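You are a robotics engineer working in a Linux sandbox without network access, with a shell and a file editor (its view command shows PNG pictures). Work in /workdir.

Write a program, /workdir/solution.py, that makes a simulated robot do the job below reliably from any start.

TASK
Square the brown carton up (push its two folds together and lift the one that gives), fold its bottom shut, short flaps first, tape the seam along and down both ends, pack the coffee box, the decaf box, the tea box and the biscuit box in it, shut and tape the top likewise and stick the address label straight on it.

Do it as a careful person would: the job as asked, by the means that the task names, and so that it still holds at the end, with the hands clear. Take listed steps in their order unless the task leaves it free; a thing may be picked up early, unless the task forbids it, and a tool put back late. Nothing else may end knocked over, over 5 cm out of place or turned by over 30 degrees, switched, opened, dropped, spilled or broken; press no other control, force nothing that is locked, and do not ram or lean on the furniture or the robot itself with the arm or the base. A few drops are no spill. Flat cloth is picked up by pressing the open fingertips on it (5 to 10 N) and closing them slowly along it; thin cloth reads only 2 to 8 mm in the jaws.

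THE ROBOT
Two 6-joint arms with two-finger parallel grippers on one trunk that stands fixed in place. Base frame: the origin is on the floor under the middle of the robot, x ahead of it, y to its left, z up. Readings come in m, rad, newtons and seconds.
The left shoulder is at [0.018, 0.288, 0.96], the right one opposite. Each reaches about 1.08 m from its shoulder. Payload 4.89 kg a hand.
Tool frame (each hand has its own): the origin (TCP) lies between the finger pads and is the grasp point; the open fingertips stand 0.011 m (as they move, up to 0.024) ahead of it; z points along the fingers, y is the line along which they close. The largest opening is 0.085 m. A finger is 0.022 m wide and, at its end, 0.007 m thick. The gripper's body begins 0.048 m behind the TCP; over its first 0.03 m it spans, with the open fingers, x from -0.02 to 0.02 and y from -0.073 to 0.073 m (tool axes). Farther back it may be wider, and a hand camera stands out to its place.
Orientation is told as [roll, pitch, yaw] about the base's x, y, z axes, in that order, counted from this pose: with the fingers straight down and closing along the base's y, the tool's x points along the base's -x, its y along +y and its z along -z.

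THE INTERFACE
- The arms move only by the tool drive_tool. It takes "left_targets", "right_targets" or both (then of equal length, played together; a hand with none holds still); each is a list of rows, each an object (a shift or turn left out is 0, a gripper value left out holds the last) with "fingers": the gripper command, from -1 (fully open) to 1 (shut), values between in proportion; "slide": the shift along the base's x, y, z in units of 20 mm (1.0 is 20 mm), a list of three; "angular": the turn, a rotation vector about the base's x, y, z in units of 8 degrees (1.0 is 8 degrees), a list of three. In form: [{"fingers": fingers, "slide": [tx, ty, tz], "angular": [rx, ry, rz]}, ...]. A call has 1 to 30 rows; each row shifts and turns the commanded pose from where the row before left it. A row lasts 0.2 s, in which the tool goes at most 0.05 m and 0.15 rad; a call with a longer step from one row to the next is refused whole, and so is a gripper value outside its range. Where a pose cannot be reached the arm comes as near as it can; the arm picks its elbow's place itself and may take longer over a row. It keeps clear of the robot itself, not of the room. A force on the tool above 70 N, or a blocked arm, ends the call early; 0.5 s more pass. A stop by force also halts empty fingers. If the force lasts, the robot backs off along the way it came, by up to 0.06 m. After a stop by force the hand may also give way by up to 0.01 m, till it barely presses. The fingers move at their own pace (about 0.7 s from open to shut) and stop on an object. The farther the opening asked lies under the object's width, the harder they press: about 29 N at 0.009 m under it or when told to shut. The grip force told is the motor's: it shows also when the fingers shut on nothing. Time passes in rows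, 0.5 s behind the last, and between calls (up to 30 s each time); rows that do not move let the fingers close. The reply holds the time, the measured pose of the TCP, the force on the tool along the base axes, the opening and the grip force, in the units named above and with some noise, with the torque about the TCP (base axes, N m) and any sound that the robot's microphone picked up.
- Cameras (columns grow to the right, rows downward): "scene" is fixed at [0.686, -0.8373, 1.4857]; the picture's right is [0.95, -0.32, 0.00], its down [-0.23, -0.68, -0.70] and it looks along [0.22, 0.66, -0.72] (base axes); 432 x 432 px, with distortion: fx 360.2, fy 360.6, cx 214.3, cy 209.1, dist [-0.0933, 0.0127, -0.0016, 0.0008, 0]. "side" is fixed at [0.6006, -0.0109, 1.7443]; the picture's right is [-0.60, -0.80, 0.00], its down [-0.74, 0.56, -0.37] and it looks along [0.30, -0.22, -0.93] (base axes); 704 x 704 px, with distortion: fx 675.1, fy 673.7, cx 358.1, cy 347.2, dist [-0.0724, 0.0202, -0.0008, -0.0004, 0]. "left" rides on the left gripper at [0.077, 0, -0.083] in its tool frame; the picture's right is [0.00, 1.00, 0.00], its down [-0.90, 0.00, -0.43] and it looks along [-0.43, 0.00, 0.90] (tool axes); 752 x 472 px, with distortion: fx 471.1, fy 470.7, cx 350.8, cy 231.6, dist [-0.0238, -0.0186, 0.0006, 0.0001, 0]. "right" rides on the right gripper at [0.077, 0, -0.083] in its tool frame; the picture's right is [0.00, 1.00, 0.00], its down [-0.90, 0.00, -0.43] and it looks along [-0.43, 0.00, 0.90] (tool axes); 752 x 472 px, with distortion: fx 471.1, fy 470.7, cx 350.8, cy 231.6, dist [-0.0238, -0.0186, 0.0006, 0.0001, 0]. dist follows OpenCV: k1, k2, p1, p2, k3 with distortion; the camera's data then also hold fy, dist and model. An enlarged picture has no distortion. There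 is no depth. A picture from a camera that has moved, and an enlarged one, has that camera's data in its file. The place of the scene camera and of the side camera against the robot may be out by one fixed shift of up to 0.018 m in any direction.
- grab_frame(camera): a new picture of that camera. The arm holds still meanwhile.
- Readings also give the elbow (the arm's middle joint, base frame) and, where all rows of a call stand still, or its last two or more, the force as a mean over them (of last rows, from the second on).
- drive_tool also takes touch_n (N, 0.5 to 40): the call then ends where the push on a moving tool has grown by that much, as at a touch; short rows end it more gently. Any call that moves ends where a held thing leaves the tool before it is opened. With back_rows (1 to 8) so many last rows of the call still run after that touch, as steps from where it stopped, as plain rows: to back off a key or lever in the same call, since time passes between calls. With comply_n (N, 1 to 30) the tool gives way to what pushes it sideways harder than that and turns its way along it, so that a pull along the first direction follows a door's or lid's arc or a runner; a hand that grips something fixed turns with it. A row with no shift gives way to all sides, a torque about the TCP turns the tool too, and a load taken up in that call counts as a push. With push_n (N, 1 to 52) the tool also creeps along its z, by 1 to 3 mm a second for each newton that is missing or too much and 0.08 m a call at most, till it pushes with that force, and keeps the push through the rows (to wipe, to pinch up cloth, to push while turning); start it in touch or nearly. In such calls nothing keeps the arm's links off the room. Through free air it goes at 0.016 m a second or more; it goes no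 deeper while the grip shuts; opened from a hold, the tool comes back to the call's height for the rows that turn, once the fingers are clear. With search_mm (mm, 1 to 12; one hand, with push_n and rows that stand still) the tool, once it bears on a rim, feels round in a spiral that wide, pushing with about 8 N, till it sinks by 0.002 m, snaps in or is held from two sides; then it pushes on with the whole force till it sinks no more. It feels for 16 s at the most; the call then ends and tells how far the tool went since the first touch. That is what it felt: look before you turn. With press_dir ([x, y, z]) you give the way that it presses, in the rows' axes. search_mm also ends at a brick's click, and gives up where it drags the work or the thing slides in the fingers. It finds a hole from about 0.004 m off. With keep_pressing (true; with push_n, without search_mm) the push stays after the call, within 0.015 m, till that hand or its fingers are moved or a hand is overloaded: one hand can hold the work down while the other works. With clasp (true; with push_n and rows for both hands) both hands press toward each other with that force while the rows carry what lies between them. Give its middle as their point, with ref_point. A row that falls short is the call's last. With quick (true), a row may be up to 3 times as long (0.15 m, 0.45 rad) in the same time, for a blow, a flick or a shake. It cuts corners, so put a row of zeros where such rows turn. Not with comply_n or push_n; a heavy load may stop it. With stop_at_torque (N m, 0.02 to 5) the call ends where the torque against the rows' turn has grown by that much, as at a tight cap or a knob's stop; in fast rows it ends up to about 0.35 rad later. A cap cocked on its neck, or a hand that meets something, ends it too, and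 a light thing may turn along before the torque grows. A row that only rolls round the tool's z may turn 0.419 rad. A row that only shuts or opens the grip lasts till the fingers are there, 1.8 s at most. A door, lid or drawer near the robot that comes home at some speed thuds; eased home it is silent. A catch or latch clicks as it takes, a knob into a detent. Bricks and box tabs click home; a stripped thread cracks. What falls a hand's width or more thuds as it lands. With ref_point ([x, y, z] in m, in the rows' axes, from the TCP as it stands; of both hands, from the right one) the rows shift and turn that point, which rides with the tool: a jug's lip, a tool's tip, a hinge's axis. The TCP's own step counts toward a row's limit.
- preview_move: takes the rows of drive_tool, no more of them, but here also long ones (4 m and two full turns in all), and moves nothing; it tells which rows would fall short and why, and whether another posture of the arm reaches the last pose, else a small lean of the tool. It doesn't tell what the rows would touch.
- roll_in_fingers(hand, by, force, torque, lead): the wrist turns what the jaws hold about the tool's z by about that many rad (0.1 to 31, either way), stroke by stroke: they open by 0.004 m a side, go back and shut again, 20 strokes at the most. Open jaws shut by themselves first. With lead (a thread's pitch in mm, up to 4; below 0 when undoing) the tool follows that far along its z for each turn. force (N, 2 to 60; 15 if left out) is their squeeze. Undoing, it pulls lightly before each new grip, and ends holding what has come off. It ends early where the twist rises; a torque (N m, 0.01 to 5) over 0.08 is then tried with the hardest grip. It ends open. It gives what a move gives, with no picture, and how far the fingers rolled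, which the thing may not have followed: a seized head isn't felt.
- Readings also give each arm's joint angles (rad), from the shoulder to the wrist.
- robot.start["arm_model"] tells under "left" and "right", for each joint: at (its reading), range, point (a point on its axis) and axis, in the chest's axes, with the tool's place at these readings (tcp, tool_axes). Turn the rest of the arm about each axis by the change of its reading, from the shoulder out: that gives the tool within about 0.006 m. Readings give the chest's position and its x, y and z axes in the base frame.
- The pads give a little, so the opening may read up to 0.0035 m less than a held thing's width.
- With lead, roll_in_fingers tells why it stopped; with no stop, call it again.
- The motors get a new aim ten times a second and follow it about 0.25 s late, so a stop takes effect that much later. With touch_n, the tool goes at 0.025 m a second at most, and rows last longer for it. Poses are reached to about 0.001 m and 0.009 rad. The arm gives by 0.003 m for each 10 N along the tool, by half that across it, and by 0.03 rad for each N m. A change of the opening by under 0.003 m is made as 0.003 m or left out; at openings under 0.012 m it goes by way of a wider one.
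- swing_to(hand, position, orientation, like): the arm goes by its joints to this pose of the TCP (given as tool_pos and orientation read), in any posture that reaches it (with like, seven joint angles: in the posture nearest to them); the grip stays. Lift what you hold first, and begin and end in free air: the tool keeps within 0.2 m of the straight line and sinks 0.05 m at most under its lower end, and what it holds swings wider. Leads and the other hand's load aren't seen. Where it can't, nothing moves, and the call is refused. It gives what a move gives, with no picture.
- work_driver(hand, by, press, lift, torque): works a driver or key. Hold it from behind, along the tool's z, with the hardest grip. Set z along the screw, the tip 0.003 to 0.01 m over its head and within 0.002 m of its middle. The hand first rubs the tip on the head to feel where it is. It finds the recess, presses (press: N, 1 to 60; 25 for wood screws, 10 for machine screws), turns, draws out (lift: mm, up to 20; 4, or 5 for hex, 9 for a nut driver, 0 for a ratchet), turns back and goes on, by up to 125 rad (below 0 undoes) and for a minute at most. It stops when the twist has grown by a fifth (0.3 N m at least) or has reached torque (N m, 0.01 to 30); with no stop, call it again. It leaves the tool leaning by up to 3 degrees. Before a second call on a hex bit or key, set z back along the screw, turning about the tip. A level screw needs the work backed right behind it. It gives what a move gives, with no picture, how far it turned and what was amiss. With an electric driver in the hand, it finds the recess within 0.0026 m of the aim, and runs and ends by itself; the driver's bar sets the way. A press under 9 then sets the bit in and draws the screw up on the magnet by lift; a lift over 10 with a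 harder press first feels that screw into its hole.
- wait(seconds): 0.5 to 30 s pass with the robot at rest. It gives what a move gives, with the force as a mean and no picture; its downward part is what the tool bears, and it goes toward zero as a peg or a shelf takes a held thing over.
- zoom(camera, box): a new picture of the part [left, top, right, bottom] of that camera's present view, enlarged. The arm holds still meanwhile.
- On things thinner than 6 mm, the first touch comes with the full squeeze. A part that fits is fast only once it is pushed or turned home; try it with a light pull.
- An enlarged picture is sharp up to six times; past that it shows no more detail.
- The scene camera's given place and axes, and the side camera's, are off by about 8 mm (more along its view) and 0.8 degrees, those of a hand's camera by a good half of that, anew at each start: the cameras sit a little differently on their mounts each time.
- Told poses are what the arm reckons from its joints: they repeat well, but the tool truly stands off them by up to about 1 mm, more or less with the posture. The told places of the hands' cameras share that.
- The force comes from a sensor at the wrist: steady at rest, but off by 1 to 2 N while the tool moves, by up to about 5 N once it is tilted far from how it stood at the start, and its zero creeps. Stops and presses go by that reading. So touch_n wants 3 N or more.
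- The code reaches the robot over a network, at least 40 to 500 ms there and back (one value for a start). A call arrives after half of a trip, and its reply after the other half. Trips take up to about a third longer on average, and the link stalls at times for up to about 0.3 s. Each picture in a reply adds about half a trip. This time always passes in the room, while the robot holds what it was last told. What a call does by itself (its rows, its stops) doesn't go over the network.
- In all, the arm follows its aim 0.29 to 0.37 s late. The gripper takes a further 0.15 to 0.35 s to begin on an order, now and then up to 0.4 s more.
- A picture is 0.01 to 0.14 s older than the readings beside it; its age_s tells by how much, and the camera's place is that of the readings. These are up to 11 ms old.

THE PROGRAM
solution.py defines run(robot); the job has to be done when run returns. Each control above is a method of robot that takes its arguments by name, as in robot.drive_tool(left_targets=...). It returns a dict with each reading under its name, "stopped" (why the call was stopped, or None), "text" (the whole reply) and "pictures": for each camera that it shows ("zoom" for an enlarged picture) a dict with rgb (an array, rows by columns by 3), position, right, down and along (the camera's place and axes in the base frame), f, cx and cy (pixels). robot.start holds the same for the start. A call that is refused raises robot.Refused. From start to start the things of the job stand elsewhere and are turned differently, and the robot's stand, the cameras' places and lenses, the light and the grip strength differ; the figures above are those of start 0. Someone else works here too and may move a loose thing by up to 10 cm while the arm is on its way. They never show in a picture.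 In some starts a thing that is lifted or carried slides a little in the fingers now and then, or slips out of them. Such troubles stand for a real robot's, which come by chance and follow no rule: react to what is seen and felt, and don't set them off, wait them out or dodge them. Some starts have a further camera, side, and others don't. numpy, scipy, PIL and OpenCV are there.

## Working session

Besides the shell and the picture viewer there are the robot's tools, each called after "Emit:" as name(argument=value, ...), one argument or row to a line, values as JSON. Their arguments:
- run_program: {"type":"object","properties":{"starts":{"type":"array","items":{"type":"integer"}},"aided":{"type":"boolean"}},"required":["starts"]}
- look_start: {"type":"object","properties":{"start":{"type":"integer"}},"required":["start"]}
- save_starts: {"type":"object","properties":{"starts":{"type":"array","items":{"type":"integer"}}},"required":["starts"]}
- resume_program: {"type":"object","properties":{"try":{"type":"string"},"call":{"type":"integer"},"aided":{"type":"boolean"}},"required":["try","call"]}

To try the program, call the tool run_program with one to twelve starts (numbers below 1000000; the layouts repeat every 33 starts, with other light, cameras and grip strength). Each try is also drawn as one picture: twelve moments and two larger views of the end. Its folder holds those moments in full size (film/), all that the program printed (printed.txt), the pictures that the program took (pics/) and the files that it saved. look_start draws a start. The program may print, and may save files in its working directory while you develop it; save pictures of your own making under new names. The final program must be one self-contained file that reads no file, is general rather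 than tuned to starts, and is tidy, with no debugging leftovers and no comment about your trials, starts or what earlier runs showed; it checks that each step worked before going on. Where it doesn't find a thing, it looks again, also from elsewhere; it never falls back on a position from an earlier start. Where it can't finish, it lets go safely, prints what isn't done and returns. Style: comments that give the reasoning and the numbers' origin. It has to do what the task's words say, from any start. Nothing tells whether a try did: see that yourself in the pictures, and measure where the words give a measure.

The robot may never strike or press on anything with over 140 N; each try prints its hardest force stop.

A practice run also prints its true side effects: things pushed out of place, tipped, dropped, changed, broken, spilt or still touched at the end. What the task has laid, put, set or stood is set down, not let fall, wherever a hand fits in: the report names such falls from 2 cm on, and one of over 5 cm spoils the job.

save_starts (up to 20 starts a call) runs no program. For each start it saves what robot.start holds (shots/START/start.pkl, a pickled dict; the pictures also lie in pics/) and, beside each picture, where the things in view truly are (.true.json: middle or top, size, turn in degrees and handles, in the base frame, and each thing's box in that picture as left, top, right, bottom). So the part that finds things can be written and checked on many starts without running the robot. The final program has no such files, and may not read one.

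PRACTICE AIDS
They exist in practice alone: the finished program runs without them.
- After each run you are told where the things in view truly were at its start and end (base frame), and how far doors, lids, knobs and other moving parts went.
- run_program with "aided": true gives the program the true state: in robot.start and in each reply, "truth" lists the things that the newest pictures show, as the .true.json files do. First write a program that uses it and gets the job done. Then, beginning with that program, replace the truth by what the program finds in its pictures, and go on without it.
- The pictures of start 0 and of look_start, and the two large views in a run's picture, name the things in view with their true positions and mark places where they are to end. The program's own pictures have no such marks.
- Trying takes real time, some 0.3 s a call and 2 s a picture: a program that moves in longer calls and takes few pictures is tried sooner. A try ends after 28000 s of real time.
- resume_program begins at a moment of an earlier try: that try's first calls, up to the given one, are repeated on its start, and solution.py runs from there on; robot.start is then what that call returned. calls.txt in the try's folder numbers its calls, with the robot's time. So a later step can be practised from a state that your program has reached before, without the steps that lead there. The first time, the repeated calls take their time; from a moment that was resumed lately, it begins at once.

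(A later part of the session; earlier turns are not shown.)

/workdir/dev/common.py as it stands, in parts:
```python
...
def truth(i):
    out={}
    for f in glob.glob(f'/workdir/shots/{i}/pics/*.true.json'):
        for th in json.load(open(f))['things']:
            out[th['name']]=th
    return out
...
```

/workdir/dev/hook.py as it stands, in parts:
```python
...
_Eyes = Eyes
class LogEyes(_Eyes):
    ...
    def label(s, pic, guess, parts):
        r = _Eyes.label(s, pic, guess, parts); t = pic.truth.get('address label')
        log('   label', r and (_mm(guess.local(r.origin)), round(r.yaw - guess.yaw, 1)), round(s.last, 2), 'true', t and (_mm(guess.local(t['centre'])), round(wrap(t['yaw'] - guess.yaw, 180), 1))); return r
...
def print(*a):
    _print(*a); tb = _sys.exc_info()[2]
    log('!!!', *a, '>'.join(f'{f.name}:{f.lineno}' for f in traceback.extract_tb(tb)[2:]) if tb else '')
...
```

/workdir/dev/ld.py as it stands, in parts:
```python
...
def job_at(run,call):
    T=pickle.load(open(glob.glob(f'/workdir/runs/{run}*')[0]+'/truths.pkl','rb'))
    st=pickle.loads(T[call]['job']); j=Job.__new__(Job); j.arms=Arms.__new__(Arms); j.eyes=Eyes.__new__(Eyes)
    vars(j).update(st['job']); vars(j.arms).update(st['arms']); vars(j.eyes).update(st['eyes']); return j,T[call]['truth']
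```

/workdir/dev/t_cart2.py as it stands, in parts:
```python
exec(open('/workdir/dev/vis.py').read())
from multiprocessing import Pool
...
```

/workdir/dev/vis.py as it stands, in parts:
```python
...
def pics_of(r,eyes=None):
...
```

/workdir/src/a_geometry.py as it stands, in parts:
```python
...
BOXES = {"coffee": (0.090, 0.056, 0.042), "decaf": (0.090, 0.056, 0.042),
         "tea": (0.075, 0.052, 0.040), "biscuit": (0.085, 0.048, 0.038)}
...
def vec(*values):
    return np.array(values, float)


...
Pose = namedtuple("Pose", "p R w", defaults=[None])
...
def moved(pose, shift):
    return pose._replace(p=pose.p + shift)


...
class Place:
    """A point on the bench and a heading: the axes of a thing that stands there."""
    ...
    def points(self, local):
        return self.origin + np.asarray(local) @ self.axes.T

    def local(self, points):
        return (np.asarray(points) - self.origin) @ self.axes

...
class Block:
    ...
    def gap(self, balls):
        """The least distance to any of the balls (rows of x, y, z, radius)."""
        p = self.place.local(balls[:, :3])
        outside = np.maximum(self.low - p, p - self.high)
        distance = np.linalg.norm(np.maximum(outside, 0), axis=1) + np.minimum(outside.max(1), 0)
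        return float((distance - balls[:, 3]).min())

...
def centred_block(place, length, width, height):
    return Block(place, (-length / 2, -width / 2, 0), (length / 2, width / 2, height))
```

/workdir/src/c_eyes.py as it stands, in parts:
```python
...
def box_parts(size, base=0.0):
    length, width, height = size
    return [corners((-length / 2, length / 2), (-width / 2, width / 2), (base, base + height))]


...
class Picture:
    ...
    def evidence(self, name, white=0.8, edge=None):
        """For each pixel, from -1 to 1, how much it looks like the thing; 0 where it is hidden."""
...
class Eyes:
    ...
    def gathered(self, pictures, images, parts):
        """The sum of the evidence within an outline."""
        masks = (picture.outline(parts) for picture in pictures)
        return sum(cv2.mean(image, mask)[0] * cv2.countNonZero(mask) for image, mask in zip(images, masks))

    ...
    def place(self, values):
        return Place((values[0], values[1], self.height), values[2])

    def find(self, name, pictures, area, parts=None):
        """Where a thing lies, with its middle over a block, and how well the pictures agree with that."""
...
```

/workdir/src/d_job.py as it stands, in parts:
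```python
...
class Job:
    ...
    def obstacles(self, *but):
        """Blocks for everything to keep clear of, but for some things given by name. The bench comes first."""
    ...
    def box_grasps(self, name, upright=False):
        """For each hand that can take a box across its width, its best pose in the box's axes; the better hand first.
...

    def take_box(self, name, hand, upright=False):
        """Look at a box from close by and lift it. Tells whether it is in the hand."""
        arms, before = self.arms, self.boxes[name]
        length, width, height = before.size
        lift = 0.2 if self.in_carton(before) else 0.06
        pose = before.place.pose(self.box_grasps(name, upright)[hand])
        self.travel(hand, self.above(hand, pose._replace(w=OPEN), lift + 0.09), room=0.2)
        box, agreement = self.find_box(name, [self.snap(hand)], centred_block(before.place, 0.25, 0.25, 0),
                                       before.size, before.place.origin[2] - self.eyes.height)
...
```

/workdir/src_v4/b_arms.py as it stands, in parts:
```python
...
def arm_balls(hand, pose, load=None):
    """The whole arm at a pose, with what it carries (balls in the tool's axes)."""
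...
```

View /workdir/m.png

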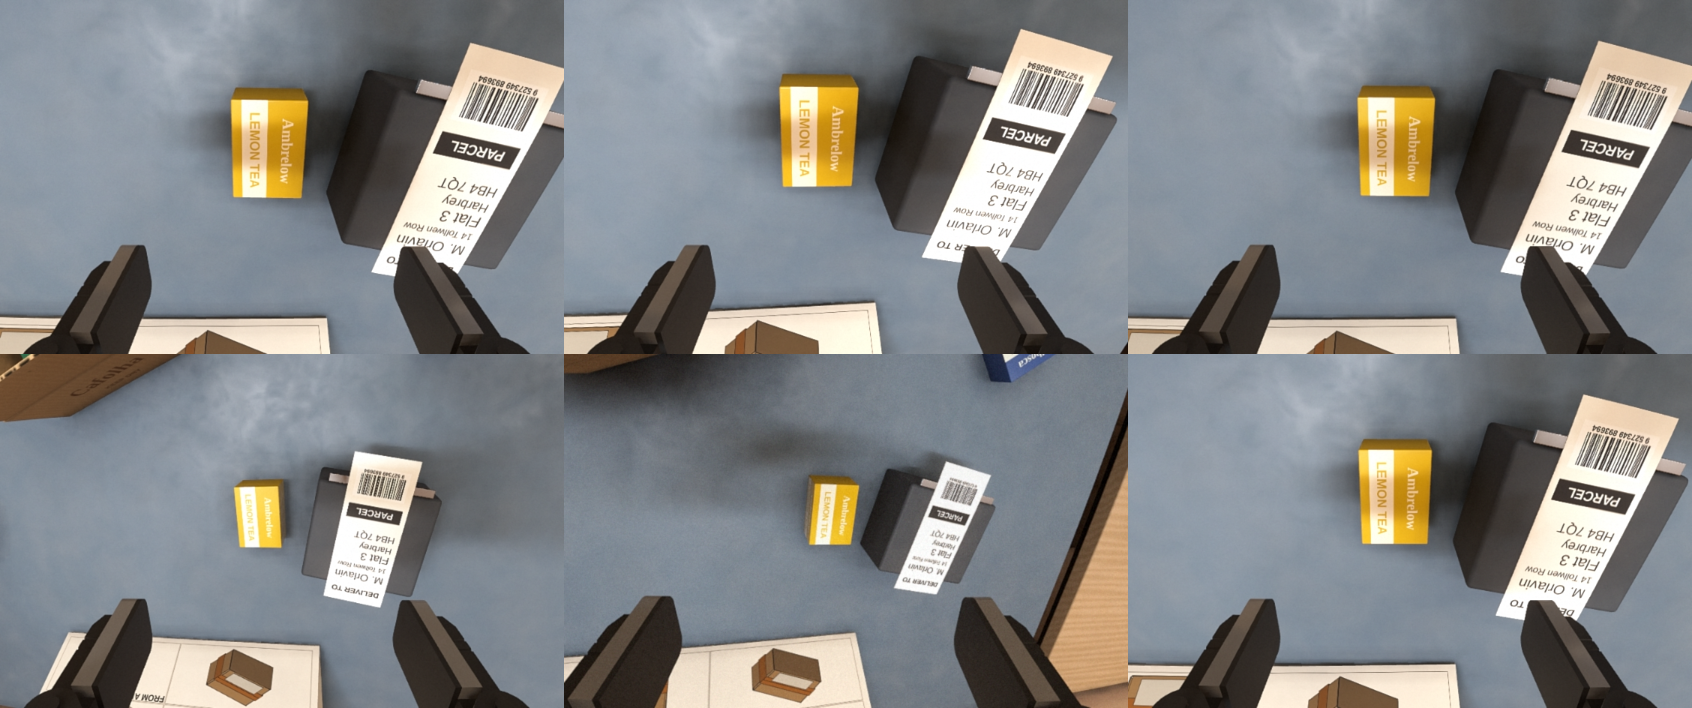

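```bash
cd /workdir && cat dev/ld.py; sed -n 1,167p src/a_geometry.py; grep -h -A12 '"label feeder"' shots/16/pics/*.true.json 2>/dev/null | head -20 || true; ls shots/16 shots/16/pics | head -20
```

```text
import glob,pickle,sys,types,numpy as np
src=''.join(open(f).read() for f in sorted(glob.glob('/workdir/src/[a-z]_*.py')))
sol=sys.modules['sol']=types.ModuleType('sol'); exec(compile(src,'sol','exec'),sol.__dict__)
globals().update({k:v for k,v in vars(sol).items() if not k.startswith('__')})
np.set_printoptions(precision=3,suppress=True,linewidth=200)
Place.__repr__=lambda p: f'({p.origin[0]:.3f} {p.origin[1]:.3f} {p.yaw:.1f})'
def job_at(run,call):
    T=pickle.load(open(glob.glob(f'/workdir/runs/{run}*')[0]+'/truths.pkl','rb'))
    st=pickle.loads(T[call]['job']); j=Job.__new__(Job); j.arms=Arms.__new__(Arms); j.eyes=Eyes.__new__(Eyes)
    vars(j).update(st['job']); vars(j.arms).update(st['arms']); vars(j.eyes).update(st['eyes']); return j,T[call]['truth']
"""Square a flat carton, tape its bottom, pack four boxes, tape its top and label it.

Lengths are in metres, angles in degrees unless a name says otherwise, forces in newtons.
Everything is found with the two hand cameras and by touch. The carton is worked at the
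bench's near edge, where both arms reach it. In the carton's own axes x points away from
the robot across the seam, y to the left along the seam and z up from the bench.
"""
import itertools
import math
import re
from collections import Counter, namedtuple

import cv2
import numpy as np
from scipy.optimize import least_squares
from scipy.spatial.transform import Rotation

X, Y, Z = np.eye(3)
LEFT, RIGHT = "left", "right"
HANDS = (LEFT, RIGHT)
SIDE = {LEFT: 1, RIGHT: -1}
OTHER = {LEFT: RIGHT, RIGHT: LEFT}

# The carton, as measured on it. Its creases turn about the card's inner face.
CARD = 0.0035
HALF_LONG, HALF_WIDE = 0.11, 0.075      # half the inner length and width
LONG_HINGE, SHORT_HINGE = 0.051, 0.047  # flap creases, from the middle of the walls
FLAP = 0.075
HALF_TUBE = LONG_HINGE + FLAP           # middle of the walls to the edge of an open flap
HALF_SHUT = LONG_HINGE + CARD           # middle of the walls to the outside of a shut end
HALF_FLAT = HALF_LONG + HALF_WIDE       # middle of the flat carton to either fold

# The goods (length, width, height), in the order in which the task names them.
BOXES = {"coffee": (0.090, 0.056, 0.042), "decaf": (0.090, 0.056, 0.042),
         "tea": (0.075, 0.052, 0.040), "biscuit": (0.085, 0.048, 0.038)}

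# The tape gun, lying on its side: x from the handle's middle to the nose, z up.
GUN_GRIP = np.array([0.047, 0.0, 0.0325])  # as near the heavy roll as the fingers fit
GUN_END = np.array([-0.04, 0.0, 0.028])    # near enough to the handle's end for that to swing past the palm
GUN_HUB = np.array([0.1205, 0.0264, 0.029])
GUN_ROLLER = np.array([0.228, -0.034, 0.029])
GUN_NOSE = np.array([0.228, -0.044, 0.0])  # where it bears on the bench when it is rolled to that side
ROLLER_RADIUS = 0.012
HANDLE_WIDTH = 0.022

# The label lies on the feeder and overhangs its front.
LABEL_LONG, LABEL_WIDE, LABEL_HEIGHT = 0.160, 0.062, 0.075


class Trouble(Exception):
    """A step went wrong. It is begun again, from what is seen then."""


def vec(*values):
    return np.array(values, float)


def unit(v):
    return np.asarray(v, float) / np.linalg.norm(v)


def sin(degrees):
    return np.sin(np.radians(degrees))


def cos(degrees):
    return np.cos(np.radians(degrees))


def rot(axis, degrees):
    return Rotation.from_rotvec(unit(axis) * math.radians(degrees)).as_matrix()


def rotvec(matrix):
    return Rotation.from_matrix(matrix).as_rotvec()


def wrap(degrees, period=360):
    return (degrees + period / 2) % period - period / 2


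def span(first, last, step):
    """Evenly spaced values from first to last, no farther apart than step."""
    return np.linspace(first, last, int(abs(last - first) / step) + 2)


# A hand's TCP, its axes (columns) and its opening; an opening of None holds the last one.
Pose = namedtuple("Pose", "p R w", defaults=[None])
DOWN = np.diag([-1.0, 1.0, -1.0])  # fingers down, closing along y, camera toward the robot
OPEN = 0.085
HALF_FINGER = 0.011


def tip_length(opening):
    """How far the fingertips stand ahead of the TCP; they advance as they close."""
    return float(np.interp(opening, [0.02, 0.04, 0.06, OPEN], [0.0241, 0.0224, 0.019, 0.011]))


def tip_at(point, axes, opening, across=0.0):
    """The pose that puts the fingers' end (shifted along the tool's x) on a point."""
    return Pose(point - axes @ vec(across, 0, tip_length(opening)), axes, opening)


def moved(pose, shift):
    return pose._replace(p=pose.p + shift)


def lean(toward, tilt, spin=0.0):
    """Axes of a hand spun about the vertical, its wrist then tilted toward a heading."""
    return rot(rot(Z, toward) @ Y, tilt) @ rot(Z, spin) @ DOWN


class Place:
    """A point on the bench and a heading: the axes of a thing that stands there."""

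    def __init__(self, origin, yaw):
        self.origin, self.yaw = np.asarray(origin, float), float(yaw)
        self.axes = rot(Z, yaw)

    def at(self, x=0.0, y=0.0, z=0.0):
        return self.origin + self.axes @ vec(x, y, z)

    def points(self, local):
        return self.origin + np.asarray(local) @ self.axes.T

    def local(self, points):
        return (np.asarray(points) - self.origin) @ self.axes

    def pose(self, local):
        return Pose(self.points(local.p), self.axes @ local.R, local.w)

    def shifted(self, x=0.0, y=0.0, turn=0.0):
        return Place(self.at(x, y), self.yaw + turn)

    def toward(self, other, share, turn_share=None):
        turn = wrap(other.yaw - self.yaw) * (share if turn_share is None else turn_share)
        return Place(self.origin + (other.origin - self.origin) * share, self.yaw + turn)

    def near(self, other, distance, angle, period=360):
        return (np.linalg.norm(self.origin - other.origin) < distance
                and abs(wrap(self.yaw - other.yaw, period)) < angle)


class Block:
    """A box-shaped obstacle, given by two opposite corners in the axes of a place."""

    def __init__(self, place, low, high):
        self.place, self.low, self.high = place, np.asarray(low, float), np.asarray(high, float)

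    def gap(self, balls):
        """The least distance to any of the balls (rows of x, y, z, radius)."""
        p = self.place.local(balls[:, :3])
        outside = np.maximum(self.low - p, p - self.high)
        distance = np.linalg.norm(np.maximum(outside, 0), axis=1) + np.minimum(outside.max(1), 0)
        return float((distance - balls[:, 3]).min())

    def foot(self):
        """Small balls all over its foot, to measure gaps on the bench."""
        grid = itertools.product(span(self.low[0], self.high[0], 0.02), span(self.low[1], self.high[1], 0.02), [0.01])
        points = self.place.points(list(grid))
        return np.c_[points, np.full(len(points), 0.001)]


def centred_block(place, length, width, height):
    return Block(place, (-length / 2, -width / 2, 0), (length / 2, width / 2, height))


{"time_s": 0.0, "things": [{"name": "brown carton", "centre": [0.746, -0.196, 0.742], "size": [0.22, 0.101, 0.004], "yaw": -99.0, "tilt": 0, "foot_top_z": [0.74, 0.743], "box": [-42, 179, -15, 278]}, {"name": "coffee box", "centre": [0.632, 0.109, 0.761], "size": [0.09, 0.056, 0.042], "yaw": -110.0, "tilt": 0, "foot_top_z": [0.74, 0.782], "box": [67, 27, 215, 147]}, {"name": "brown carton inside", "top": [0.702, -0.188, 0.818], "size": [0.208, 0.138], "yaw": -99.0}, {"name": "decaf box", "centre": [0.643, 0.306, 0.761], "size": [0.09, 0.056, 0.042], "yaw": -108.0, "tilt": 0, "foot_top_z": [0.74, 0.782], "box": [333, 44, 474, 159]}, {"name": "tea box", "centre": [0.75, 0.053, 0.76], "size": [0.075, 0.052, 0.04], "yaw": 34.0, "tilt": 0, "foot_top_z": [0.74, 0.78], "box": [41, 169, 164, 282]}, {"name": "biscuit box", "centre": [0.781, 0.265, 0.759], "size": [0.085, 0.048, 0.038], "yaw": -97.0, "tilt": 0, "foot_top_z": [0.74, 0.778], "box": [296, 219, 399, 294]}, {"name":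 "address label", "centre": [0.895, 0.098, 0.815], "size": [0.062, 0.16, 0.0], "yaw": -117.0, "tilt": 0, "foot_top_z": [0.814, 0.816], "box": [154, 319, 227, 417]}, {"name": "brown carton back bottom flap", "centre": [0.634, -0.329, 0.751], "handles": [[0.599, -0.36, 0.751]], "moves": "turns", "axis": [-0.16, -0.99, 0.0], "pivot": [0.672, -0.335, 0.751], "now": 0.0, "shut_open": [90.0, 0.0]}, {"name": "brown carton front bottom flap", "centre": [0.659, -0.181, 0.742], "handles": [[0.635, -0.141, 0.742]], "moves": "turns", "axis": [0.16, 0.99, 0.0], "pivot": [0.696, -0.187, 0.742], "now": 0.0, "shut_open": [90.0, 0.0], "box": [-60, 94, -37, 182]}, {"name": "brown carton left bottom flap", "centre": [0.668, -0.147, 0.748], "handles": [[0.635, -0.166, 0.749]], "moves": "turns", "axis": [-0.16, -0.99, 0.03], "pivot": [0.706, -0.153, 0.748], "now": 0.0, "shut_open": [90.0, 0.0], "box": [-60, 101, -40, 188]}, {"name": "label feeder", "centre": [0.897, 0.096, 0.777], "size": [0.12, 0.118, 0.075], "yaw": -117.0, "tilt": 0, "foot_top_z": [0.74, 0.815], "box": [86, 289, 257, 456]}, {"name": "brown carton back wall", "centre": [0.722, -0.344, 0.751], "moves": "turns", "axis": [-0.99, 0.16, 0.0], "pivot": [0.704, -0.452, 0.749], "now": 178.0, "shut_open": [90.0, 0.0]}, {"name": "brown carton left wall", "centre": [0.752, -0.161, 0.748], "moves": "turns", "axis": [-0.99, 0.16, 0.0], "pivot": [0.74, -0.235, 0.749], "now": 2.0, "shut_open": [90.0, 0.0], "box": [-60, 184, -19, 277]}]}
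--
{"time_s": 0.0, "things": [{"name": "brown carton", "centre": [0.746, -0.196, 0.742], "size": [0.22, 0.101, 0.004], "yaw": -99.0, "tilt": 0, "foot_top_z": [0.74, 0.743], "box": [345, 284, 491, 378]}, {"name": "coffee box", "centre": [0.632, 0.109, 0.761], "size": [0.09, 0.056, 0.042], "yaw": -110.0, "tilt": 0, "foot_top_z": [0.74, 0.782], "box": [635, 192, 762, 289]}, {"name": "brown carton inside", "top": [0.702, -0.188, 0.818], "size": [0.208, 0.138], "yaw": -99.0}, {"name": "decaf box", "centre": [0.643, 0.306, 0.761], "size": [0.09, 0.056, 0.042], "yaw": -108.0, "tilt": 0, "foot_top_z": [0.74, 0.782]}, {"name": "tea box", "centre": [0.75, 0.053, 0.76], "size": [0.075, 0.052, 0.04], "yaw": 34.0, "tilt": 0, "foot_top_z": [0.74, 0.78], "box": [569, 295, 660, 385]}, {"name": "biscuit box", "centre": [0.781, 0.265, 0.759], "size": [0.085, 0.048, 0.038], "yaw": -97.0, "tilt": 0, "foot_top_z": [0.74, 0.778], "box": [735, 329, 761, 386]}, {"name": "address label", "centre": [0.895, 0.098, 0.815], "size": [0.062, 0.16, 0.0], "yaw": -117.0, "tilt": 0, "foot_top_z": [0.814, 0.816], "box": [657, 420, 718, 469]}, {"name": "brown carton back bottom flap", "centre": [0.634, -0.329, 0.751], "handles": [[0.599, -0.36, 0.751]], "moves": "turns", "axis": [-0.16, -0.99, 0.0], "pivot": [0.672, -0.335, 0.751], "now": 0.0, "shut_open": [90.0, 0.0], "box": [125, 183, 357, 287]}, {"name": "brown carton front bottom flap", "centre": [0.659, -0.181, 0.742], "handles": [[0.635, -0.141, 0.742]], "moves": "turns", "axis": [0.16, 0.99, 0.0], "pivot": [0.696, -0.187, 0.742], "now": 0.0, "shut_open": [90.0, 0.0], "box": [290, 205, 509, 284]}, {"name": "brown carton left bottom flap", "centre": [0.668, -0.147, 0.748], "handles": [[0.635, -0.166, 0.749]], "moves": "turns", "axis": [-0.16, -0.99, 0.03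], "pivot": [0.706, -0.153, 0.748], "now": 0.0, "shut_open": [90.0, 0.0], "box": [350, 223, 509, 309]}, {"name": "label feeder", "centre": [0.897, 0.096, 0.777], "size": [0.12, 0.118, 0.075], "yaw": -117.0, "tilt": 0, "foot_top_z": [0.74, 0.815], "box": [624, 392, 716, 479]}, {"name": "brown carton back wall", "centre": [0.722, -0.344, 0.751], "moves": "turns", "axis": [-0.99, 0.16, 0.0], "pivot": [0.704, -0.452, 0.749], "now": 178.0, "shut_open": [90.0, 0.0], "box": [124, 255, 349, 366]}, {"name": "brown carton left wall", "centre": [0.752, -0.161, 0.748], "moves": "turns", "axis": [-0.99, 0.16, 0.0], "pivot": [0.74, -0.235, 0.749], "now": 2.0, "shut_open": [90.0, 0.0], "box": [334, 290, 491, 378]}]}
--
{"time_s": 0.0, "things": [{"name": "brown carton", "centre": [0.746, -0.196, 0.742], "size": [0.22, 0.101, 0.004], "yaw": -99.0, "tilt": 0, "foot_top_z": [0.74, 0.743]}, {"name": "coffee box", "centre": [0.632, 0.109, 0.761], "size": [0.09, 0.056, 0.042], "yaw": -110.0, "tilt": 0, "foot_top_z": [0.74, 0.782], "box": [116, 156, 139, 190]}, {"name": "brown carton inside", "top": [0.702, -0.188, 0.818], "size": [0.208, 0.138], "yaw": -99.0}, {"name": "decaf box", "centre": [0.643, 0.306, 0.761], "size": [0.09, 0.056, 0.042], "yaw": -108.0, "tilt": 0, "foot_top_z": [0.74, 0.782], "box": [103, 114, 125, 144]}, {"name": "tea box", "centre": [0.75, 0.053, 0.76], "size": [0.075, 0.052, 0.04], "yaw": 34.0, "tilt": 0, "foot_top_z": [0.74, 0.78], "box": [157, 157, 187, 190]}, {"name": "biscuit box", "centre": [0.781, 0.265, 0.759], "size": [0.085, 0.048, 0.038], "yaw": -97.0, "tilt": 0, "foot_top_z": [0.74, 0.778], "box": [148, 110, 169, 139]}, {"name": "address label", "centre": [0.895, 0.098, 0.815], "size": [0.062, 0.16, 0.0], "yaw": -117.0, "tilt": 0, "foot_top_z": [0.814, 0.816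], "box": [183, 127, 239, 144]}, {"name": "brown carton back bottom flap", "centre": [0.634, -0.329, 0.751], "handles": [[0.599, -0.36, 0.751]], "moves": "turns", "axis": [-0.16, -0.99, 0.0], "pivot": [0.672, -0.335, 0.751], "now": 0.0, "shut_open": [90.0, 0.0], "box": [159, 263, 210, 357]}, {"name": "brown carton front bottom flap", "centre": [0.659, -0.181, 0.742], "handles": [[0.635, -0.141, 0.742]], "moves": "turns", "axis": [0.16, 0.99, 0.0], "pivot": [0.696, -0.187, 0.742], "now": 0.0, "shut_open": [90.0, 0.0], "box": [150, 221, 189, 269]}, {"name": "brown carton left bottom flap", "centre": [0.668, -0.147, 0.748], "handles": [[0.635, -0.166, 0.749]], "moves": "turns", "axis": [-0.16, -0.99, 0.03], "pivot": [0.706, -0.153, 0.748], "now": 0.0, "shut_open": [90.0, 0.0], "box": [152, 215, 190, 268]}, {"name": "label feeder", "centre": [0.897, 0.096, 0.777], "size": [0.12, 0.118, 0.075], "yaw": -117.0, "tilt": 0, "foot_top_z": [0.74, 0.815], "box": [191, 121, 233, 167]}, {"name": "brown carton back wall", "centre": [0.722, -0.344, 0.751], "moves": "turns", "axis": [-0.99, 0.16, 0.0], "pivot": [0.704, -0.452, 0.749], "now": 178.0, "shut_open": [90.0, 0.0], "box": [189, 252, 256, 349]}, {"name": "brown carton left wall", "centre": [0.752, -0.161, 0.748], "moves": "turns", "axis": [-0.99, 0.16, 0.0], "pivot": [0.74, -0.235, 0.749], "now": 2.0, "shut_open": [90.0, 0.0], "box": [178, 206, 227, 261]}]}
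--
{"time_s": 0.0, "things": [{"name": "brown carton", "centre": [0.746, -0.196, 0.742], "size": [0.22, 0.101, 0.004], "yaw": -99.0, "tilt": 0, "foot_top_z": [0.74, 0.743], "box": [343, 307, 447, 395]}, {"name": "coffee box", "centre": [0.632, 0.109, 0.761], "size": [0.09, 0.056, 0.042], "yaw": -110.0, "tilt": 0, "foot_top_z": [0.74, 0.782], "box": [273, 475, 338, 525]}, {"name": "brown carton inside", "top": [0.702, -0.188, 0.818], "size": [0.208, 0.138], "yaw": -99.0}, {"name": "decaf box", "centre": [0.643, 0.306, 0.761], "size": [0.09, 0.056, 0.042], "yaw": -108.0, "tilt": 0, "foot_top_z": [0.74, 0.782], "box": [166, 540, 235, 595]}, {"name": "tea box", "centre": [0.75, 0.053, 0.76], "size": [0.075, 0.052, 0.04], "yaw": 34.0, "tilt": 0, "foot_top_z": [0.74, 0.78], "box": [265, 398, 320, 444]}, {"name": "biscuit box", "centre": [0.781, 0.265, 0.759], "size": [0.085, 0.048, 0.038], "yaw": -97.0, "tilt": 0, "foot_top_z": [0.74, 0.778], "box": [143, 454, 208, 506]}, {"name": "address label", "centre": [0.895, 0.098, 0.815], "size": [0.062, 0.16, 0.0], "yaw": -117.0, "tilt": 0, "foot_top_z": [0.814, 0.816], "box": [194, 311, 241, 412]}, {"name": "brown carton back bottom flap", "centre": [0.634, -0.329, 0.751], "handles": [[0.599, -0.36, 0.751]], "moves": "turns", "axis": [-0.16, -0.99, 0.0], "pivot": [0.672, -0.335, 0.751], "now": 0.0, "shut_open": [90.0, 0.0], "box": [449, 303, 577, 394]}, {"name": "brown carton front bottom flap", "centre": [0.659, -0.181, 0.742], "handles": [[0.635, -0.141, 0.742]], "moves": "turns", "axis": [0.16, 0.99, 0.0], "pivot": [0.696, -0.187, 0.742], "now": 0.0, "shut_open": [90.0, 0.0], "box": [372, 356, 502, 434]}, {"name": "brown carton left bottom flap", "centre": [0.668, -0.147, 0.748], "handles": [[0.635, -0.166, 0.749]], "moves": "turns",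 "axis": [-0.16, -0.99, 0.03], "pivot": [0.706, -0.153, 0.748], "now": 0.0, "shut_open": [90.0, 0.0], "box": [370, 355, 466, 431]}, {"name": "label feeder", "centre": [0.897, 0.096, 0.777], "size": [0.12, 0.118, 0.075], "yaw": -117.0, "tilt": 0, "foot_top_z": [0.74, 0.815], "box": [178, 320, 263, 401]}, {"name": "brown carton back wall", "centre": [0.722, -0.344, 0.751], "moves": "turns", "axis": [-0.99, 0.16, 0.0], "pivot": [0.704, -0.452, 0.749], "now": 178.0, "shut_open": [90.0, 0.0], "box": [420, 253, 557, 357]}, {"name": "brown carton left wall", "centre": [0.752, -0.161, 0.748], "moves": "turns", "axis": [-0.99, 0.16, 0.0], "pivot": [0.74, -0.235, 0.749], "now": 2.0, "shut_open": [90.0, 0.0], "box": [344, 307, 446, 393]}]}
shots/16:
pics
start.pkl

shots/16/pics:
000_left.json
000_left.png
000_left.true.json
000_right.json
000_right.png
000_right.true.json
000_scene.json
000_scene.png
000_scene.true.json
000_side.json
000_side.png
000_side.true.json
```

```bash
cd /workdir && cat > /tmp/t1.py <<'E'
exec(open('/workdir/dev/ld.py').read())
j,tr=job_at('055_start64',226)
print(j.label, j.boxes)
g=j.box_grasps('tea',True); print(g)
pose=j.boxes['tea'].place.pose(g['left']); print(pose)
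fe=j.obstacles()[5]; print(fe.low,fe.high, j.label.local(pose.p))
for z in (0,0.006):
    p=moved(Pose(vec(.856,.045,.779+z),pose.R,.0645),Z*0)
    print(z,fe.gap(arm_balls('left',p)), j.label.local(p.p))
print([ (t['name'],t['centre'],t['yaw']) for t in tr if t['name'] in('label feeder','address label','tea box')])
E
python3 /tmp/t1.py; cat dev/hook.py | head -90
```

```text
(0.873 0.168 -11.1) {'biscuit': Box(place=(0.661 0.264 -53.6), size=(0.085, 0.048, 0.038)), 'tea': Box(place=(0.866 0.046 0.0), size=(0.075, 0.052, 0.04))}
{'left': Pose(p=array([-0.012,  0.   ,  0.038]), R=array([[-1.,  0.,  0.],
       [ 0.,  1.,  0.],
       [ 0.,  0., -1.]]), w=0.064)}
Pose(p=array([0.854, 0.046, 0.778]), R=array([[-1.,  0.,  0.],
       [ 0.,  1.,  0.],
       [ 0.,  0., -1.]]), w=0.064)
[-0.08 -0.06  0.  ] [0.08  0.06  0.075] [ 0.005 -0.124  0.038]
0 -0.0010104459626136021 [ 0.007 -0.124  0.039]
0.006 0.0013386433062672239 [ 0.007 -0.124  0.045]


# ================================================================ DEVELOPMENT HOOK
import pickle, base64, traceback, time as _time
np.set_printoptions(precision=3, suppress=True, linewidth=200)
def log(*a):
    with open('log.txt', 'a') as f: f.write(' '.join(map(str, a)) + '\n')
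def _mm(v): return '[' + ' '.join(f'{x*1000:.0f}' for x in v) + ']'
def _pl(p): return 'None' if p is None else f'({p.origin[0]:.3f} {p.origin[1]:.3f} {p.yaw:.1f})'
Place.__repr__ = _pl
import sys as _sys, types as _types
_m = _sys.modules['sol'] = _types.ModuleType('sol')
for _c in [v for v in list(globals().values()) if isinstance(v, type) and v.__module__ == __name__]:
    _c.__module__ = 'sol'; setattr(_m, _c.__name__, _c)
class Spy:
    def __init__(s, r, n0):
        s.r, s.n, s.start, s.Refused, s.job, s.truths = r, n0, r.start, r.Refused, None, {}
        s.truth = {t['name']: t for t in r.start.get('truth', [])}
    def __getattr__(s, name):
        def call(**kw):
            out = getattr(s.r, name)(**kw); s.n += 1
            st = [f for f in traceback.extract_stack()[:-1] if f.name not in ('run', '_send', 'follow', 'go', 'shift', 'call', '<module>', 'snap', 'picture', 'dev_steps', '<listcomp>', 'f', 'work', 'attempt', '<lambda>') and f.filename.endswith('solution.py')]
            where = '>'.join(f.name[:10] for f in st[-2:]) + (f':{st[-1].lineno}' if st else '')
            if out.get('pictures'):
                s.truth = {t['name']: t for t in out.get('truth', [])}
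                s.truths[s.n] = dict(truth=s.truth, where=where, job=state(s.job), cam=kw.get('camera'))
                pickle.dump(s.truths, open('truths.pkl', 'wb'))
                log(f'[{s.n}] PIC {kw.get("camera")} {where}')
            elif name == 'drive_tool':
                o = f'[{s.n}] t{out["t"]:.0f} {where}'
                for h in HANDS:
                    if f'{h}_targets' in kw or h in s.job.arms.pressing:
                        p = np.array(out[f'{h}_tool_pos']); aim = s.job.arms.aim[h].p + 0.02 * sum((np.array(r['slide']) for r in kw.get(f'{h}_targets', [])), np.zeros(3))
                        o += f' {h[0].upper()}{_mm(p)}e{_mm(p - aim)}F[' + ' '.join(f'{x:.0f}' for x in out[f'{h}_wrist_force']) + f']w{out[h + "_gripper_width"]*1000:.1f}'
                        if s.job.arms.load[h] is not None: o += 'T[' + ' '.join(f'{x*100:.0f}' for x in out[f'{h}_ft_torque']) + ']'
                extra = [l[:160 if 'reach' in l else 60].replace('the force on the tool changed by as much as was asked', 'TOUCH') for l in out['text'].split('\n') if not l.startswith(('t:', 'left_', 'right_', 'chest', 'stops so far', 'truth', 'left joints', 'right joints'))]
                extra = ['TOUCH' if 'force on the tool changed' in l else l for l in extra]
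                log(o + (' >> ' + '; '.join(extra) if extra else ''))
            return out
        return call
def state(job):
    return pickle.dumps(dict(job={k: v for k, v in vars(job).items() if k not in ('arms', 'eyes') and not callable(v)}, arms={k: v for k, v in vars(job.arms).items() if k not in ('robot', 'reply') and not callable(v)},
                             eyes={k: v for k, v in vars(job.eyes).items() if k not in ('robot',)}))
def angles(T):
    return ' '.join(''.join(w[0] if w != 'back' else 'k' for w in n.split()[2:]) + f"={t['now']:.0f}" for n, t in sorted(T.items()) if 'now' in t)
def true_place(name, T):
    if name == 'carton':
        c = T.get('brown carton')
        return c and Place((*c['centre'][:2], 0.74), c['yaw'] + 90).shifted(y=-0.075)
    if name == 'gun':
        c = T.get('red tape gun')
        return c and Place((*c['centre'][:2], 0.74), c['yaw']).shifted(-0.0855, -0.017)
    c = T.get('address label' if name == 'label' else name + ' box')
    return c and Place((*c['centre'][:2], 0.74), c['yaw'] + (90 if name == 'label' else 0))
def true_carton(T, guess):
    c = T.get('brown carton')
    if not c: return None
    a = [t['now'] if 'back' not in n else 180 - t['now'] for n, t in T.items() if n.endswith('wall') and 'now' in t]
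    a = a[0] if a else 90
    yaw = guess.yaw + wrap(c['yaw'] + 90 - guess.yaw, 180)
    P = Place((*c['centre'][:2], 0.74), yaw); z = c['centre'][2] - 0.74
    if z < 0.01 or z > 0.14: return P.shifted(y=-0.075 * cos(a))
    return P.shifted((1 if z > 0.09 else -1) * (0.075 * sin(a) + 0.0017), -0.075 * cos(a))
def _err(p, t, period=180): return 'None' if p is None else '?' if t is None else 'err %.0f,%.0f,%.1f' % (*(p.origin - t.origin)[:2] * 1000, wrap(p.yaw - t.yaw, period))
_Eyes = Eyes
class LogEyes(_Eyes):
    def picture(s, *a):
        p = _Eyes.picture(s, *a); p.truth = dict(s.robot.truth); return p
    def _T(s, pics): return {k: v for p in pics for k, v in p.truth.items()}
    def calibrate(s, p):
        n = _Eyes.calibrate(s, p); log('   calibrate', n, {h: (_mm(m[:3]), np.degrees(m[3:]).round(2)) for h, m in s.mounts.items()}); return n
    def bench(s, p):
        b = _Eyes.bench(s, p); log('   bench', b and (b.place, b.low, b.high)); return b
    def find(s, name, pics, area, parts=None):
        p, ag = _Eyes.find(s, name, pics, area, parts); log('   find', name, p, _err(p, true_place(name, s._T(pics))), round(ag, 2), '' if parts is None else _mm(parts[0].max(0) * (2, 2, 1))); return p, ag
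    def carton(s, pics, edge, guess, shapes):
        T = s._T(pics); r = _Eyes.carton(s, pics, edge, guess, shapes); t = true_carton(T, guess)
        log('   carton', guess, '->', r and f'{r[0]} {r[1][0]} {np.round(r[1][1:])} {_err(r[0], t)}', np.round(s.last, 2), angles(T)); return r
    def gun_grasp(s, pic, pose):
        r = _Eyes.gun_grasp(s, pic, pose); log('   gun_grasp', r is not None, s.last); return r
    def taped(s, pics, place, top):
        r = _Eyes.taped(s, pics, place, top); log('   taped', r, np.round(s.last, 2)); return r
    def label(s, pic, guess, parts):
        r = _Eyes.label(s, pic, guess, parts); t = pic.truth.get('address label')
        log('   label', r and (_mm(guess.local(r.origin)), round(r.yaw - guess.yaw, 1)), round(s.last, 2), 'true', t and (_mm(guess.local(t['centre'])), round(wrap(t['yaw'] - guess.yaw, 180), 1))); return r
_print = print
def print(*a):
    _print(*a); tb = _sys.exc_info()[2]
    log('!!!', *a, '>'.join(f'{f.name}:{f.lineno}' for f in traceback.extract_tb(tb)[2:]) if tb else '')
def dev_steps(job, spy, first, last):Traceback (most recent call last):
  File "/tmp/t1.py", line 10, in <module>
    print([ (t['name'],t['centre'],t['yaw']) for t in tr if t['name'] in('label feeder','address label','tea box')])
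                                                            ~^^^^^^^^
TypeError: string indices must be integers, not 'str'
```

```bash
cd /workdir && cat dev/vis.py | head -60; cat dev/ed.py; cp -r src src_v5; ls runs | tail -30 | tr '\n' ' '; grep -l -E "find (coffee|decaf|tea|biscuit).*\[(56|52|48) " runs/0[45]*/log.txt
```

```text
"""Offline use of the program's vision on a run's pictures."""
import sys,glob,types,time; sys.path.insert(0,'/workdir/dev')
import common, pickle
src=''.join(open(f).read() for f in sorted(glob.glob('/workdir/src/[a-z]_*.py')))
exec(compile(src+open('/workdir/dev/hook.py').read(),'src','exec'))
def pics_of(r,eyes=None):
    d=common.run(r); T=pickle.load(open(d+'/truths.pkl','rb')); files=[f for f in sorted(glob.glob(d+'/pics/*.png')) if not f.split('/')[-1].startswith('000')]
    out={}
    for (n,t),f in zip(T.items(),files):
        if t['cam'] not in HANDS: continue
        try: st=pickle.loads(t['job'])
        except Exception:
            class U(pickle.Unpickler):
                def find_class(s,m,nm): return (lambda *a:a) and type('S',(),{'__new__':lambda c,*a:a}) if nm=='Shape' else super().find_class(m,nm)
            import io; st=U(io.BytesIO(t['job'])).load()
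        A=st['arms']; h=OTHER[t['cam']]; balls=arm_balls(h,A['aim'][h])
        mount=st['eyes']['mounts'][t['cam']] if 'mounts' in st['eyes'] else np.zeros(6)
        p=Picture(t['cam'],common.loadpic(f),mount,A['aim'][t['cam']],balls); p.truth=t['truth']; p.where=t['where']; p.st=st; p.n=n; out[n]=p
    return out
def overlay(p,parts,col=(255,0,255),im=None):
    im=p.rgb.copy() if im is None else im
    c,_=cv2.findContours(p.outline(parts),cv2.RETR_LIST,cv2.CHAIN_APPROX_NONE); cv2.drawContours(im,c,-1,col,1); return im
def grey(e): return np.repeat(((e+1)*127).astype(np.uint8)[...,None],3,2)
def tile(ims,cols,w):
    ims=[cv2.resize(i,(w,int(w*ims[0].shape[0]/ims[0].shape[1])),interpolation=cv2.INTER_AREA) for i in ims]; ims+=[ims[0]*0]*(-len(ims)%cols)
    common.save(np.vstack([np.hstack(ims[k:k+cols]) for k in range(0,len(ims),cols)]))
print=_print
def err(p,t,period=180): return 'None' if p is None else '?' if t is None else '%.1f,%.1f,%.1f'%(*(p.origin-t.origin)[:2]*1000,wrap(p.yaw-t.yaw,period))
class F:
    def __init__(s,n):
        import glob; s.p=n if '/' in n else glob.glob(f'/workdir/src/{n}_*.py')[0]; s.s=open(s.p).read()
    def rep(s,a,b,n=1):
        assert s.s.count(a)==n,(s.s.count(a),a); s.s=s.s.replace(a,b); s.save()
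    def between(s,a,b,new):
        i=s.s.index(a); j=s.s.index(b,i); s.s=s.s[:i]+new+s.s[j:]; s.save()
    def save(s): open(s.p,'w').write(s.s)
048_start33 048_start36 048_start38 048_start41 048_start46 048_start50 048_start52 048_start55 048_start59 048_start60 048_start62 048_start65 049_start59 050_start65 051_start65 052_start65 053_start50 054_start50 055_start42 055_start47 055_start49 055_start53 055_start54 055_start56 055_start57 055_start58 055_start63 055_start64 055_start92 055_start98 runs/044_start34/log.txt
runs/044_start48/log.txt
runs/044_start73/log.txt
runs/047_start39/log.txt
runs/047_start51/log.txt
runs/048_start33/log.txt
runs/048_start38/log.txt
runs/048_start46/log.txt
runs/048_start52/log.txt
runs/048_start55/log.txt
runs/048_start62/log.txt
runs/055_start42/log.txt
runs/055_start64/log.txt
```

```bash
cd /workdir && cat > /tmp/t2.py <<'E'
import sys,copy; sys.argv=sys.argv[:1]+sys.argv[1:]
exec(open('/workdir/dev/vis.py').read())
import re
for run in sys.argv[1:]:
    P=pics_of(run); ns=sorted(P); done=0
    for a,b in zip(ns,ns[1:]):
        if not(P[a].where.startswith('views>look') and P[b].where.startswith('views>look') and P[a].hand=='left' and P[b].hand=='right'): continue
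        e=_Eyes(None); vars(e).update(P[a].st['eyes']); J=P[a].st['job']; T={**P[a].truth,**P[b].truth}
        pics=[P[a],P[b]]
        for name in BOXES:
            t=T.get(name+' box')
            if not t or t['centre'][2]>0.79 or np.linalg.norm(np.array(t['centre'][:2])-(P[a].position+P[a].axes[:,2]*(0.77-P[a].position[2])/P[a].axes[2,2])[:2])>0.15: continue
            L,W,H=BOXES[name]; ims=[p.evidence(name) for p in pics]; o=[]
            for size in ((L,W,H),(L,H,W),(W,H,L)):
                pl,ag=e.find(name,pics,centred_block(Place((*t['centre'][:2],.74),0),.3,.3,0),box_parts(size))
                o.append('%.2f/%5.0f'%(ag,e.gathered(pics,ims,[pl.points(q) for q in box_parts(size)])))
            print(run,a,name,'z=%.3f'%t['centre'][2],t.get('tilt'),*o)
        done+=1
        if done>=5: break
E
python3 /tmp/t2.py 044_start34 044_start48 044_start73 047_start39 047_start51 048_start33 048_start38 048_start46 048_start52 048_start55 048_start62 055_start42 055_start64 2>&1 | tail -60
```

```text
044_start34 237 biscuit z=0.759 0 0.65/ 3845 0.62/ 4102 0.31/  910
044_start48 218 decaf z=0.761 0 0.87/11637 0.55/ 9121 0.61/ 8845
044_start48 218 tea z=0.760 0 0.88/ 9331 0.74/ 8089 0.70/ 7766
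044_start48 259 biscuit z=0.759 0 0.79/ 7097 0.74/ 6539 0.38/ 2668
044_start48 274 biscuit z=0.759 0 0.70/ 4809 0.56/ 4001 0.38/ 1658
044_start48 295 biscuit z=0.759 0 0.72/ 5256 0.57/ 4379 0.37/ 1707
044_start48 313 biscuit z=0.759 0 0.83/ 7145 0.67/ 5979 0.48/ 3959
044_start73 36 decaf z=0.761 0 0.84/10673 0.49/ 7917 0.49/ 7621
047_start39 206 decaf z=0.761 0 0.79/ 6140 0.74/ 5581 0.39/ 1983
047_start39 215 decaf z=0.761 0 0.79/ 6924 0.71/ 6376 0.35/ 2559
047_start39 225 decaf z=0.761 0 0.79/ 7487 0.74/ 7228 0.36/ 3110
047_start51 41 tea z=0.760 0 0.84/ 8153 0.74/ 7536 0.65/ 7126
047_start51 41 biscuit z=0.759 0 0.71/ 5202 0.74/ 5835 0.38/ 2177
048_start33 216 coffee z=0.761 0 0.87/12956 0.56/10982 0.38/ 6163
048_start33 216 tea z=0.760 0 0.76/ 7787 0.54/ 6539 0.57/ 6292
048_start33 216 biscuit z=0.759 0 0.68/ 4866 0.59/ 4457 0.55/ 4324
048_start33 230 coffee z=0.761 0 0.87/12884 0.58/10946 0.37/ 6079
048_start33 230 tea z=0.760 0 0.77/ 7921 0.55/ 6612 0.57/ 6425
048_start33 230 biscuit z=0.759 0 0.68/ 4834 0.59/ 4478 0.54/ 4257
048_start33 244 coffee z=0.761 0 0.86/12899 0.57/10994 0.28/ 5846
048_start33 244 tea z=0.760 0 0.78/ 7961 0.56/ 6594 0.57/ 6485
048_start33 244 biscuit z=0.759 0 0.68/ 4806 0.59/ 4448 0.55/ 4299
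048_start33 258 coffee z=0.761 0 0.87/13017 0.58/10999 0.34/ 6020
048_start33 258 tea z=0.760 0 0.79/ 8047 0.57/ 6554 0.56/ 6486
048_start33 258 biscuit z=0.759 0 0.68/ 4919 0.61/ 4468 0.55/ 4241
048_start33 272 coffee z=0.761 0 0.86/12799 0.58/10845 0.38/ 6011
048_start33 272 tea z=0.760 0 0.80/ 8232 0.56/ 6702 0.58/ 6668
048_start33 272 biscuit z=0.759 0 0.68/ 4911 0.60/ 4502 0.54/ 4286
048_start38 212 decaf z=0.761 0 0.84/10406 0.60/ 8897 0.45/ 4015
048_start46 208 coffee z=0.761 0 0.90/12501 0.65/10878 0.41/ 5559
048_start46 208 decaf z=0.761 0 0.90/12460 0.68/10034 0.44/ 7347
048_start52 273 tea z=0.760 0 0.81/ 7566 0.72/ 7163 0.46/ 5411
048_start52 273 biscuit z=0.759 0 0.78/ 6366 0.65/ 5134 0.54/ 4405
048_start55 196 coffee z=0.761 0 0.91/12217 0.63/10105 0.36/ 5409
048_start62 257 tea z=0.760 0 0.77/ 5387 0.79/ 5596 0.48/ 3691
048_start62 257 biscuit z=0.759 0 0.79/ 4979 0.62/ 3958 0.56/ 3490
048_start62 265 tea z=0.760 0 0.79/ 5449 0.70/ 4969 0.55/ 3838
055_start42 193 coffee z=0.761 0 0.94/12434 0.68/10247 0.48/ 7382
055_start42 193 decaf z=0.761 0 0.84/11848 0.59/ 9419 0.42/ 7385
055_start42 193 biscuit z=0.759 0 0.76/ 6502 0.76/ 6388 0.45/ 2784
055_start64 232 coffee z=0.768 0 -1.00/    0 -1.00/    0 0.61/11060
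055_start64 232 decaf z=0.768 0 -1.00/    0 -1.00/    0 -1.00/    0
055_start64 254 coffee z=0.768 0 0.81/ 6080 0.52/ 4718 0.55/ 5458
055_start64 254 decaf z=0.768 0 0.59/ 2659 0.55/ 1573 0.18/ 1463
055_start64 262 tea z=0.760 0 0.80/ 7289 0.78/ 7425 0.70/ 6816
055_start64 274 tea z=0.760 0 0.71/10299 0.60/ 8441 0.38/ 7940
055_start64 282 tea z=0.760 0 0.70/ 9455 0.60/ 7872 0.33/ 7175
```

```bash
cd /workdir && cat > /tmp/t3.py <<'E'
import sys,copy
exec(open('/workdir/dev/vis.py').read())
rows=[]
for run in sys.argv[1:]:
    P=pics_of(run); k=0
    for a,p in P.items():
        if 'take_box' not in p.where.split('>')[-1]: continue
        k+=1
        if k>12: break
        e=_Eyes(None); vars(e).update(p.st['eyes']); J=p.st['job']; tcp=p.st['arms']['aim'][p.hand].p
        name=min(J['boxes'],key=lambda n:np.linalg.norm((J['boxes'][n].place.origin-tcp)[:2]))
        t=p.truth.get(name+' box'); L,W,H=BOXES[name]; o=[]
        t0=time.time()
        for size in ((L,W,H),(L,H,W),(W,H,L)):
            o.append(e.find(name,[p],centred_block(J['boxes'][name].place,.25,.25,0),box_parts(size))[1])
        rows.append((o[0]-max(o[1:]),run,a,name,t and t['centre'][2],np.round(o,2),round(time.time()-t0,1)))
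rows.sort(key=lambda r:r[0]); print(len(rows))
for r in rows[:8]: print(*r[1:])
print('lowest flat',sorted((r[5][0],r[1],r[2],r[3]) for r in rows)[:5])
E
python3 /tmp/t3.py $(ls runs | grep ^048) > /tmp/o1 2>&1 & python3 /tmp/t3.py $(ls runs | grep ^055) > /tmp/o2 2>&1; wait; cat /tmp/o1 /tmp/o2
```

```text
78
048_start33 209 coffee 0.761 [0.89 0.62 0.89] 1.0
048_start33 265 coffee 0.761 [0.91 0.47 0.89] 0.9
048_start33 237 coffee 0.761 [0.91 0.53 0.88] 1.0
048_start33 223 coffee 0.761 [0.87 0.61 0.84] 1.0
048_start33 251 coffee 0.761 [0.89 0.55 0.86] 1.0
048_start33 279 coffee 0.761 [0.91 0.61 0.88] 0.9
048_start52 237 coffee 0.761 [0.76 0.58 0.28] 1.2
048_start50 200 decaf 0.761 [0.83 0.65 0.51] 1.0
lowest flat [(np.float64(0.7), '048_start65', 333, 'biscuit'), (np.float64(0.76), '048_start52', 237, 'coffee'), (np.float64(0.77), '048_start33', 41, 'biscuit'), (np.float64(0.78), '048_start36', 227, 'biscuit'), (np.float64(0.78), '048_start38', 244, 'biscuit')]bash: 12139 Killed                     python3 /tmp/t3.py $(ls runs | grep ^055) > /tmp/o2 2>&1
```

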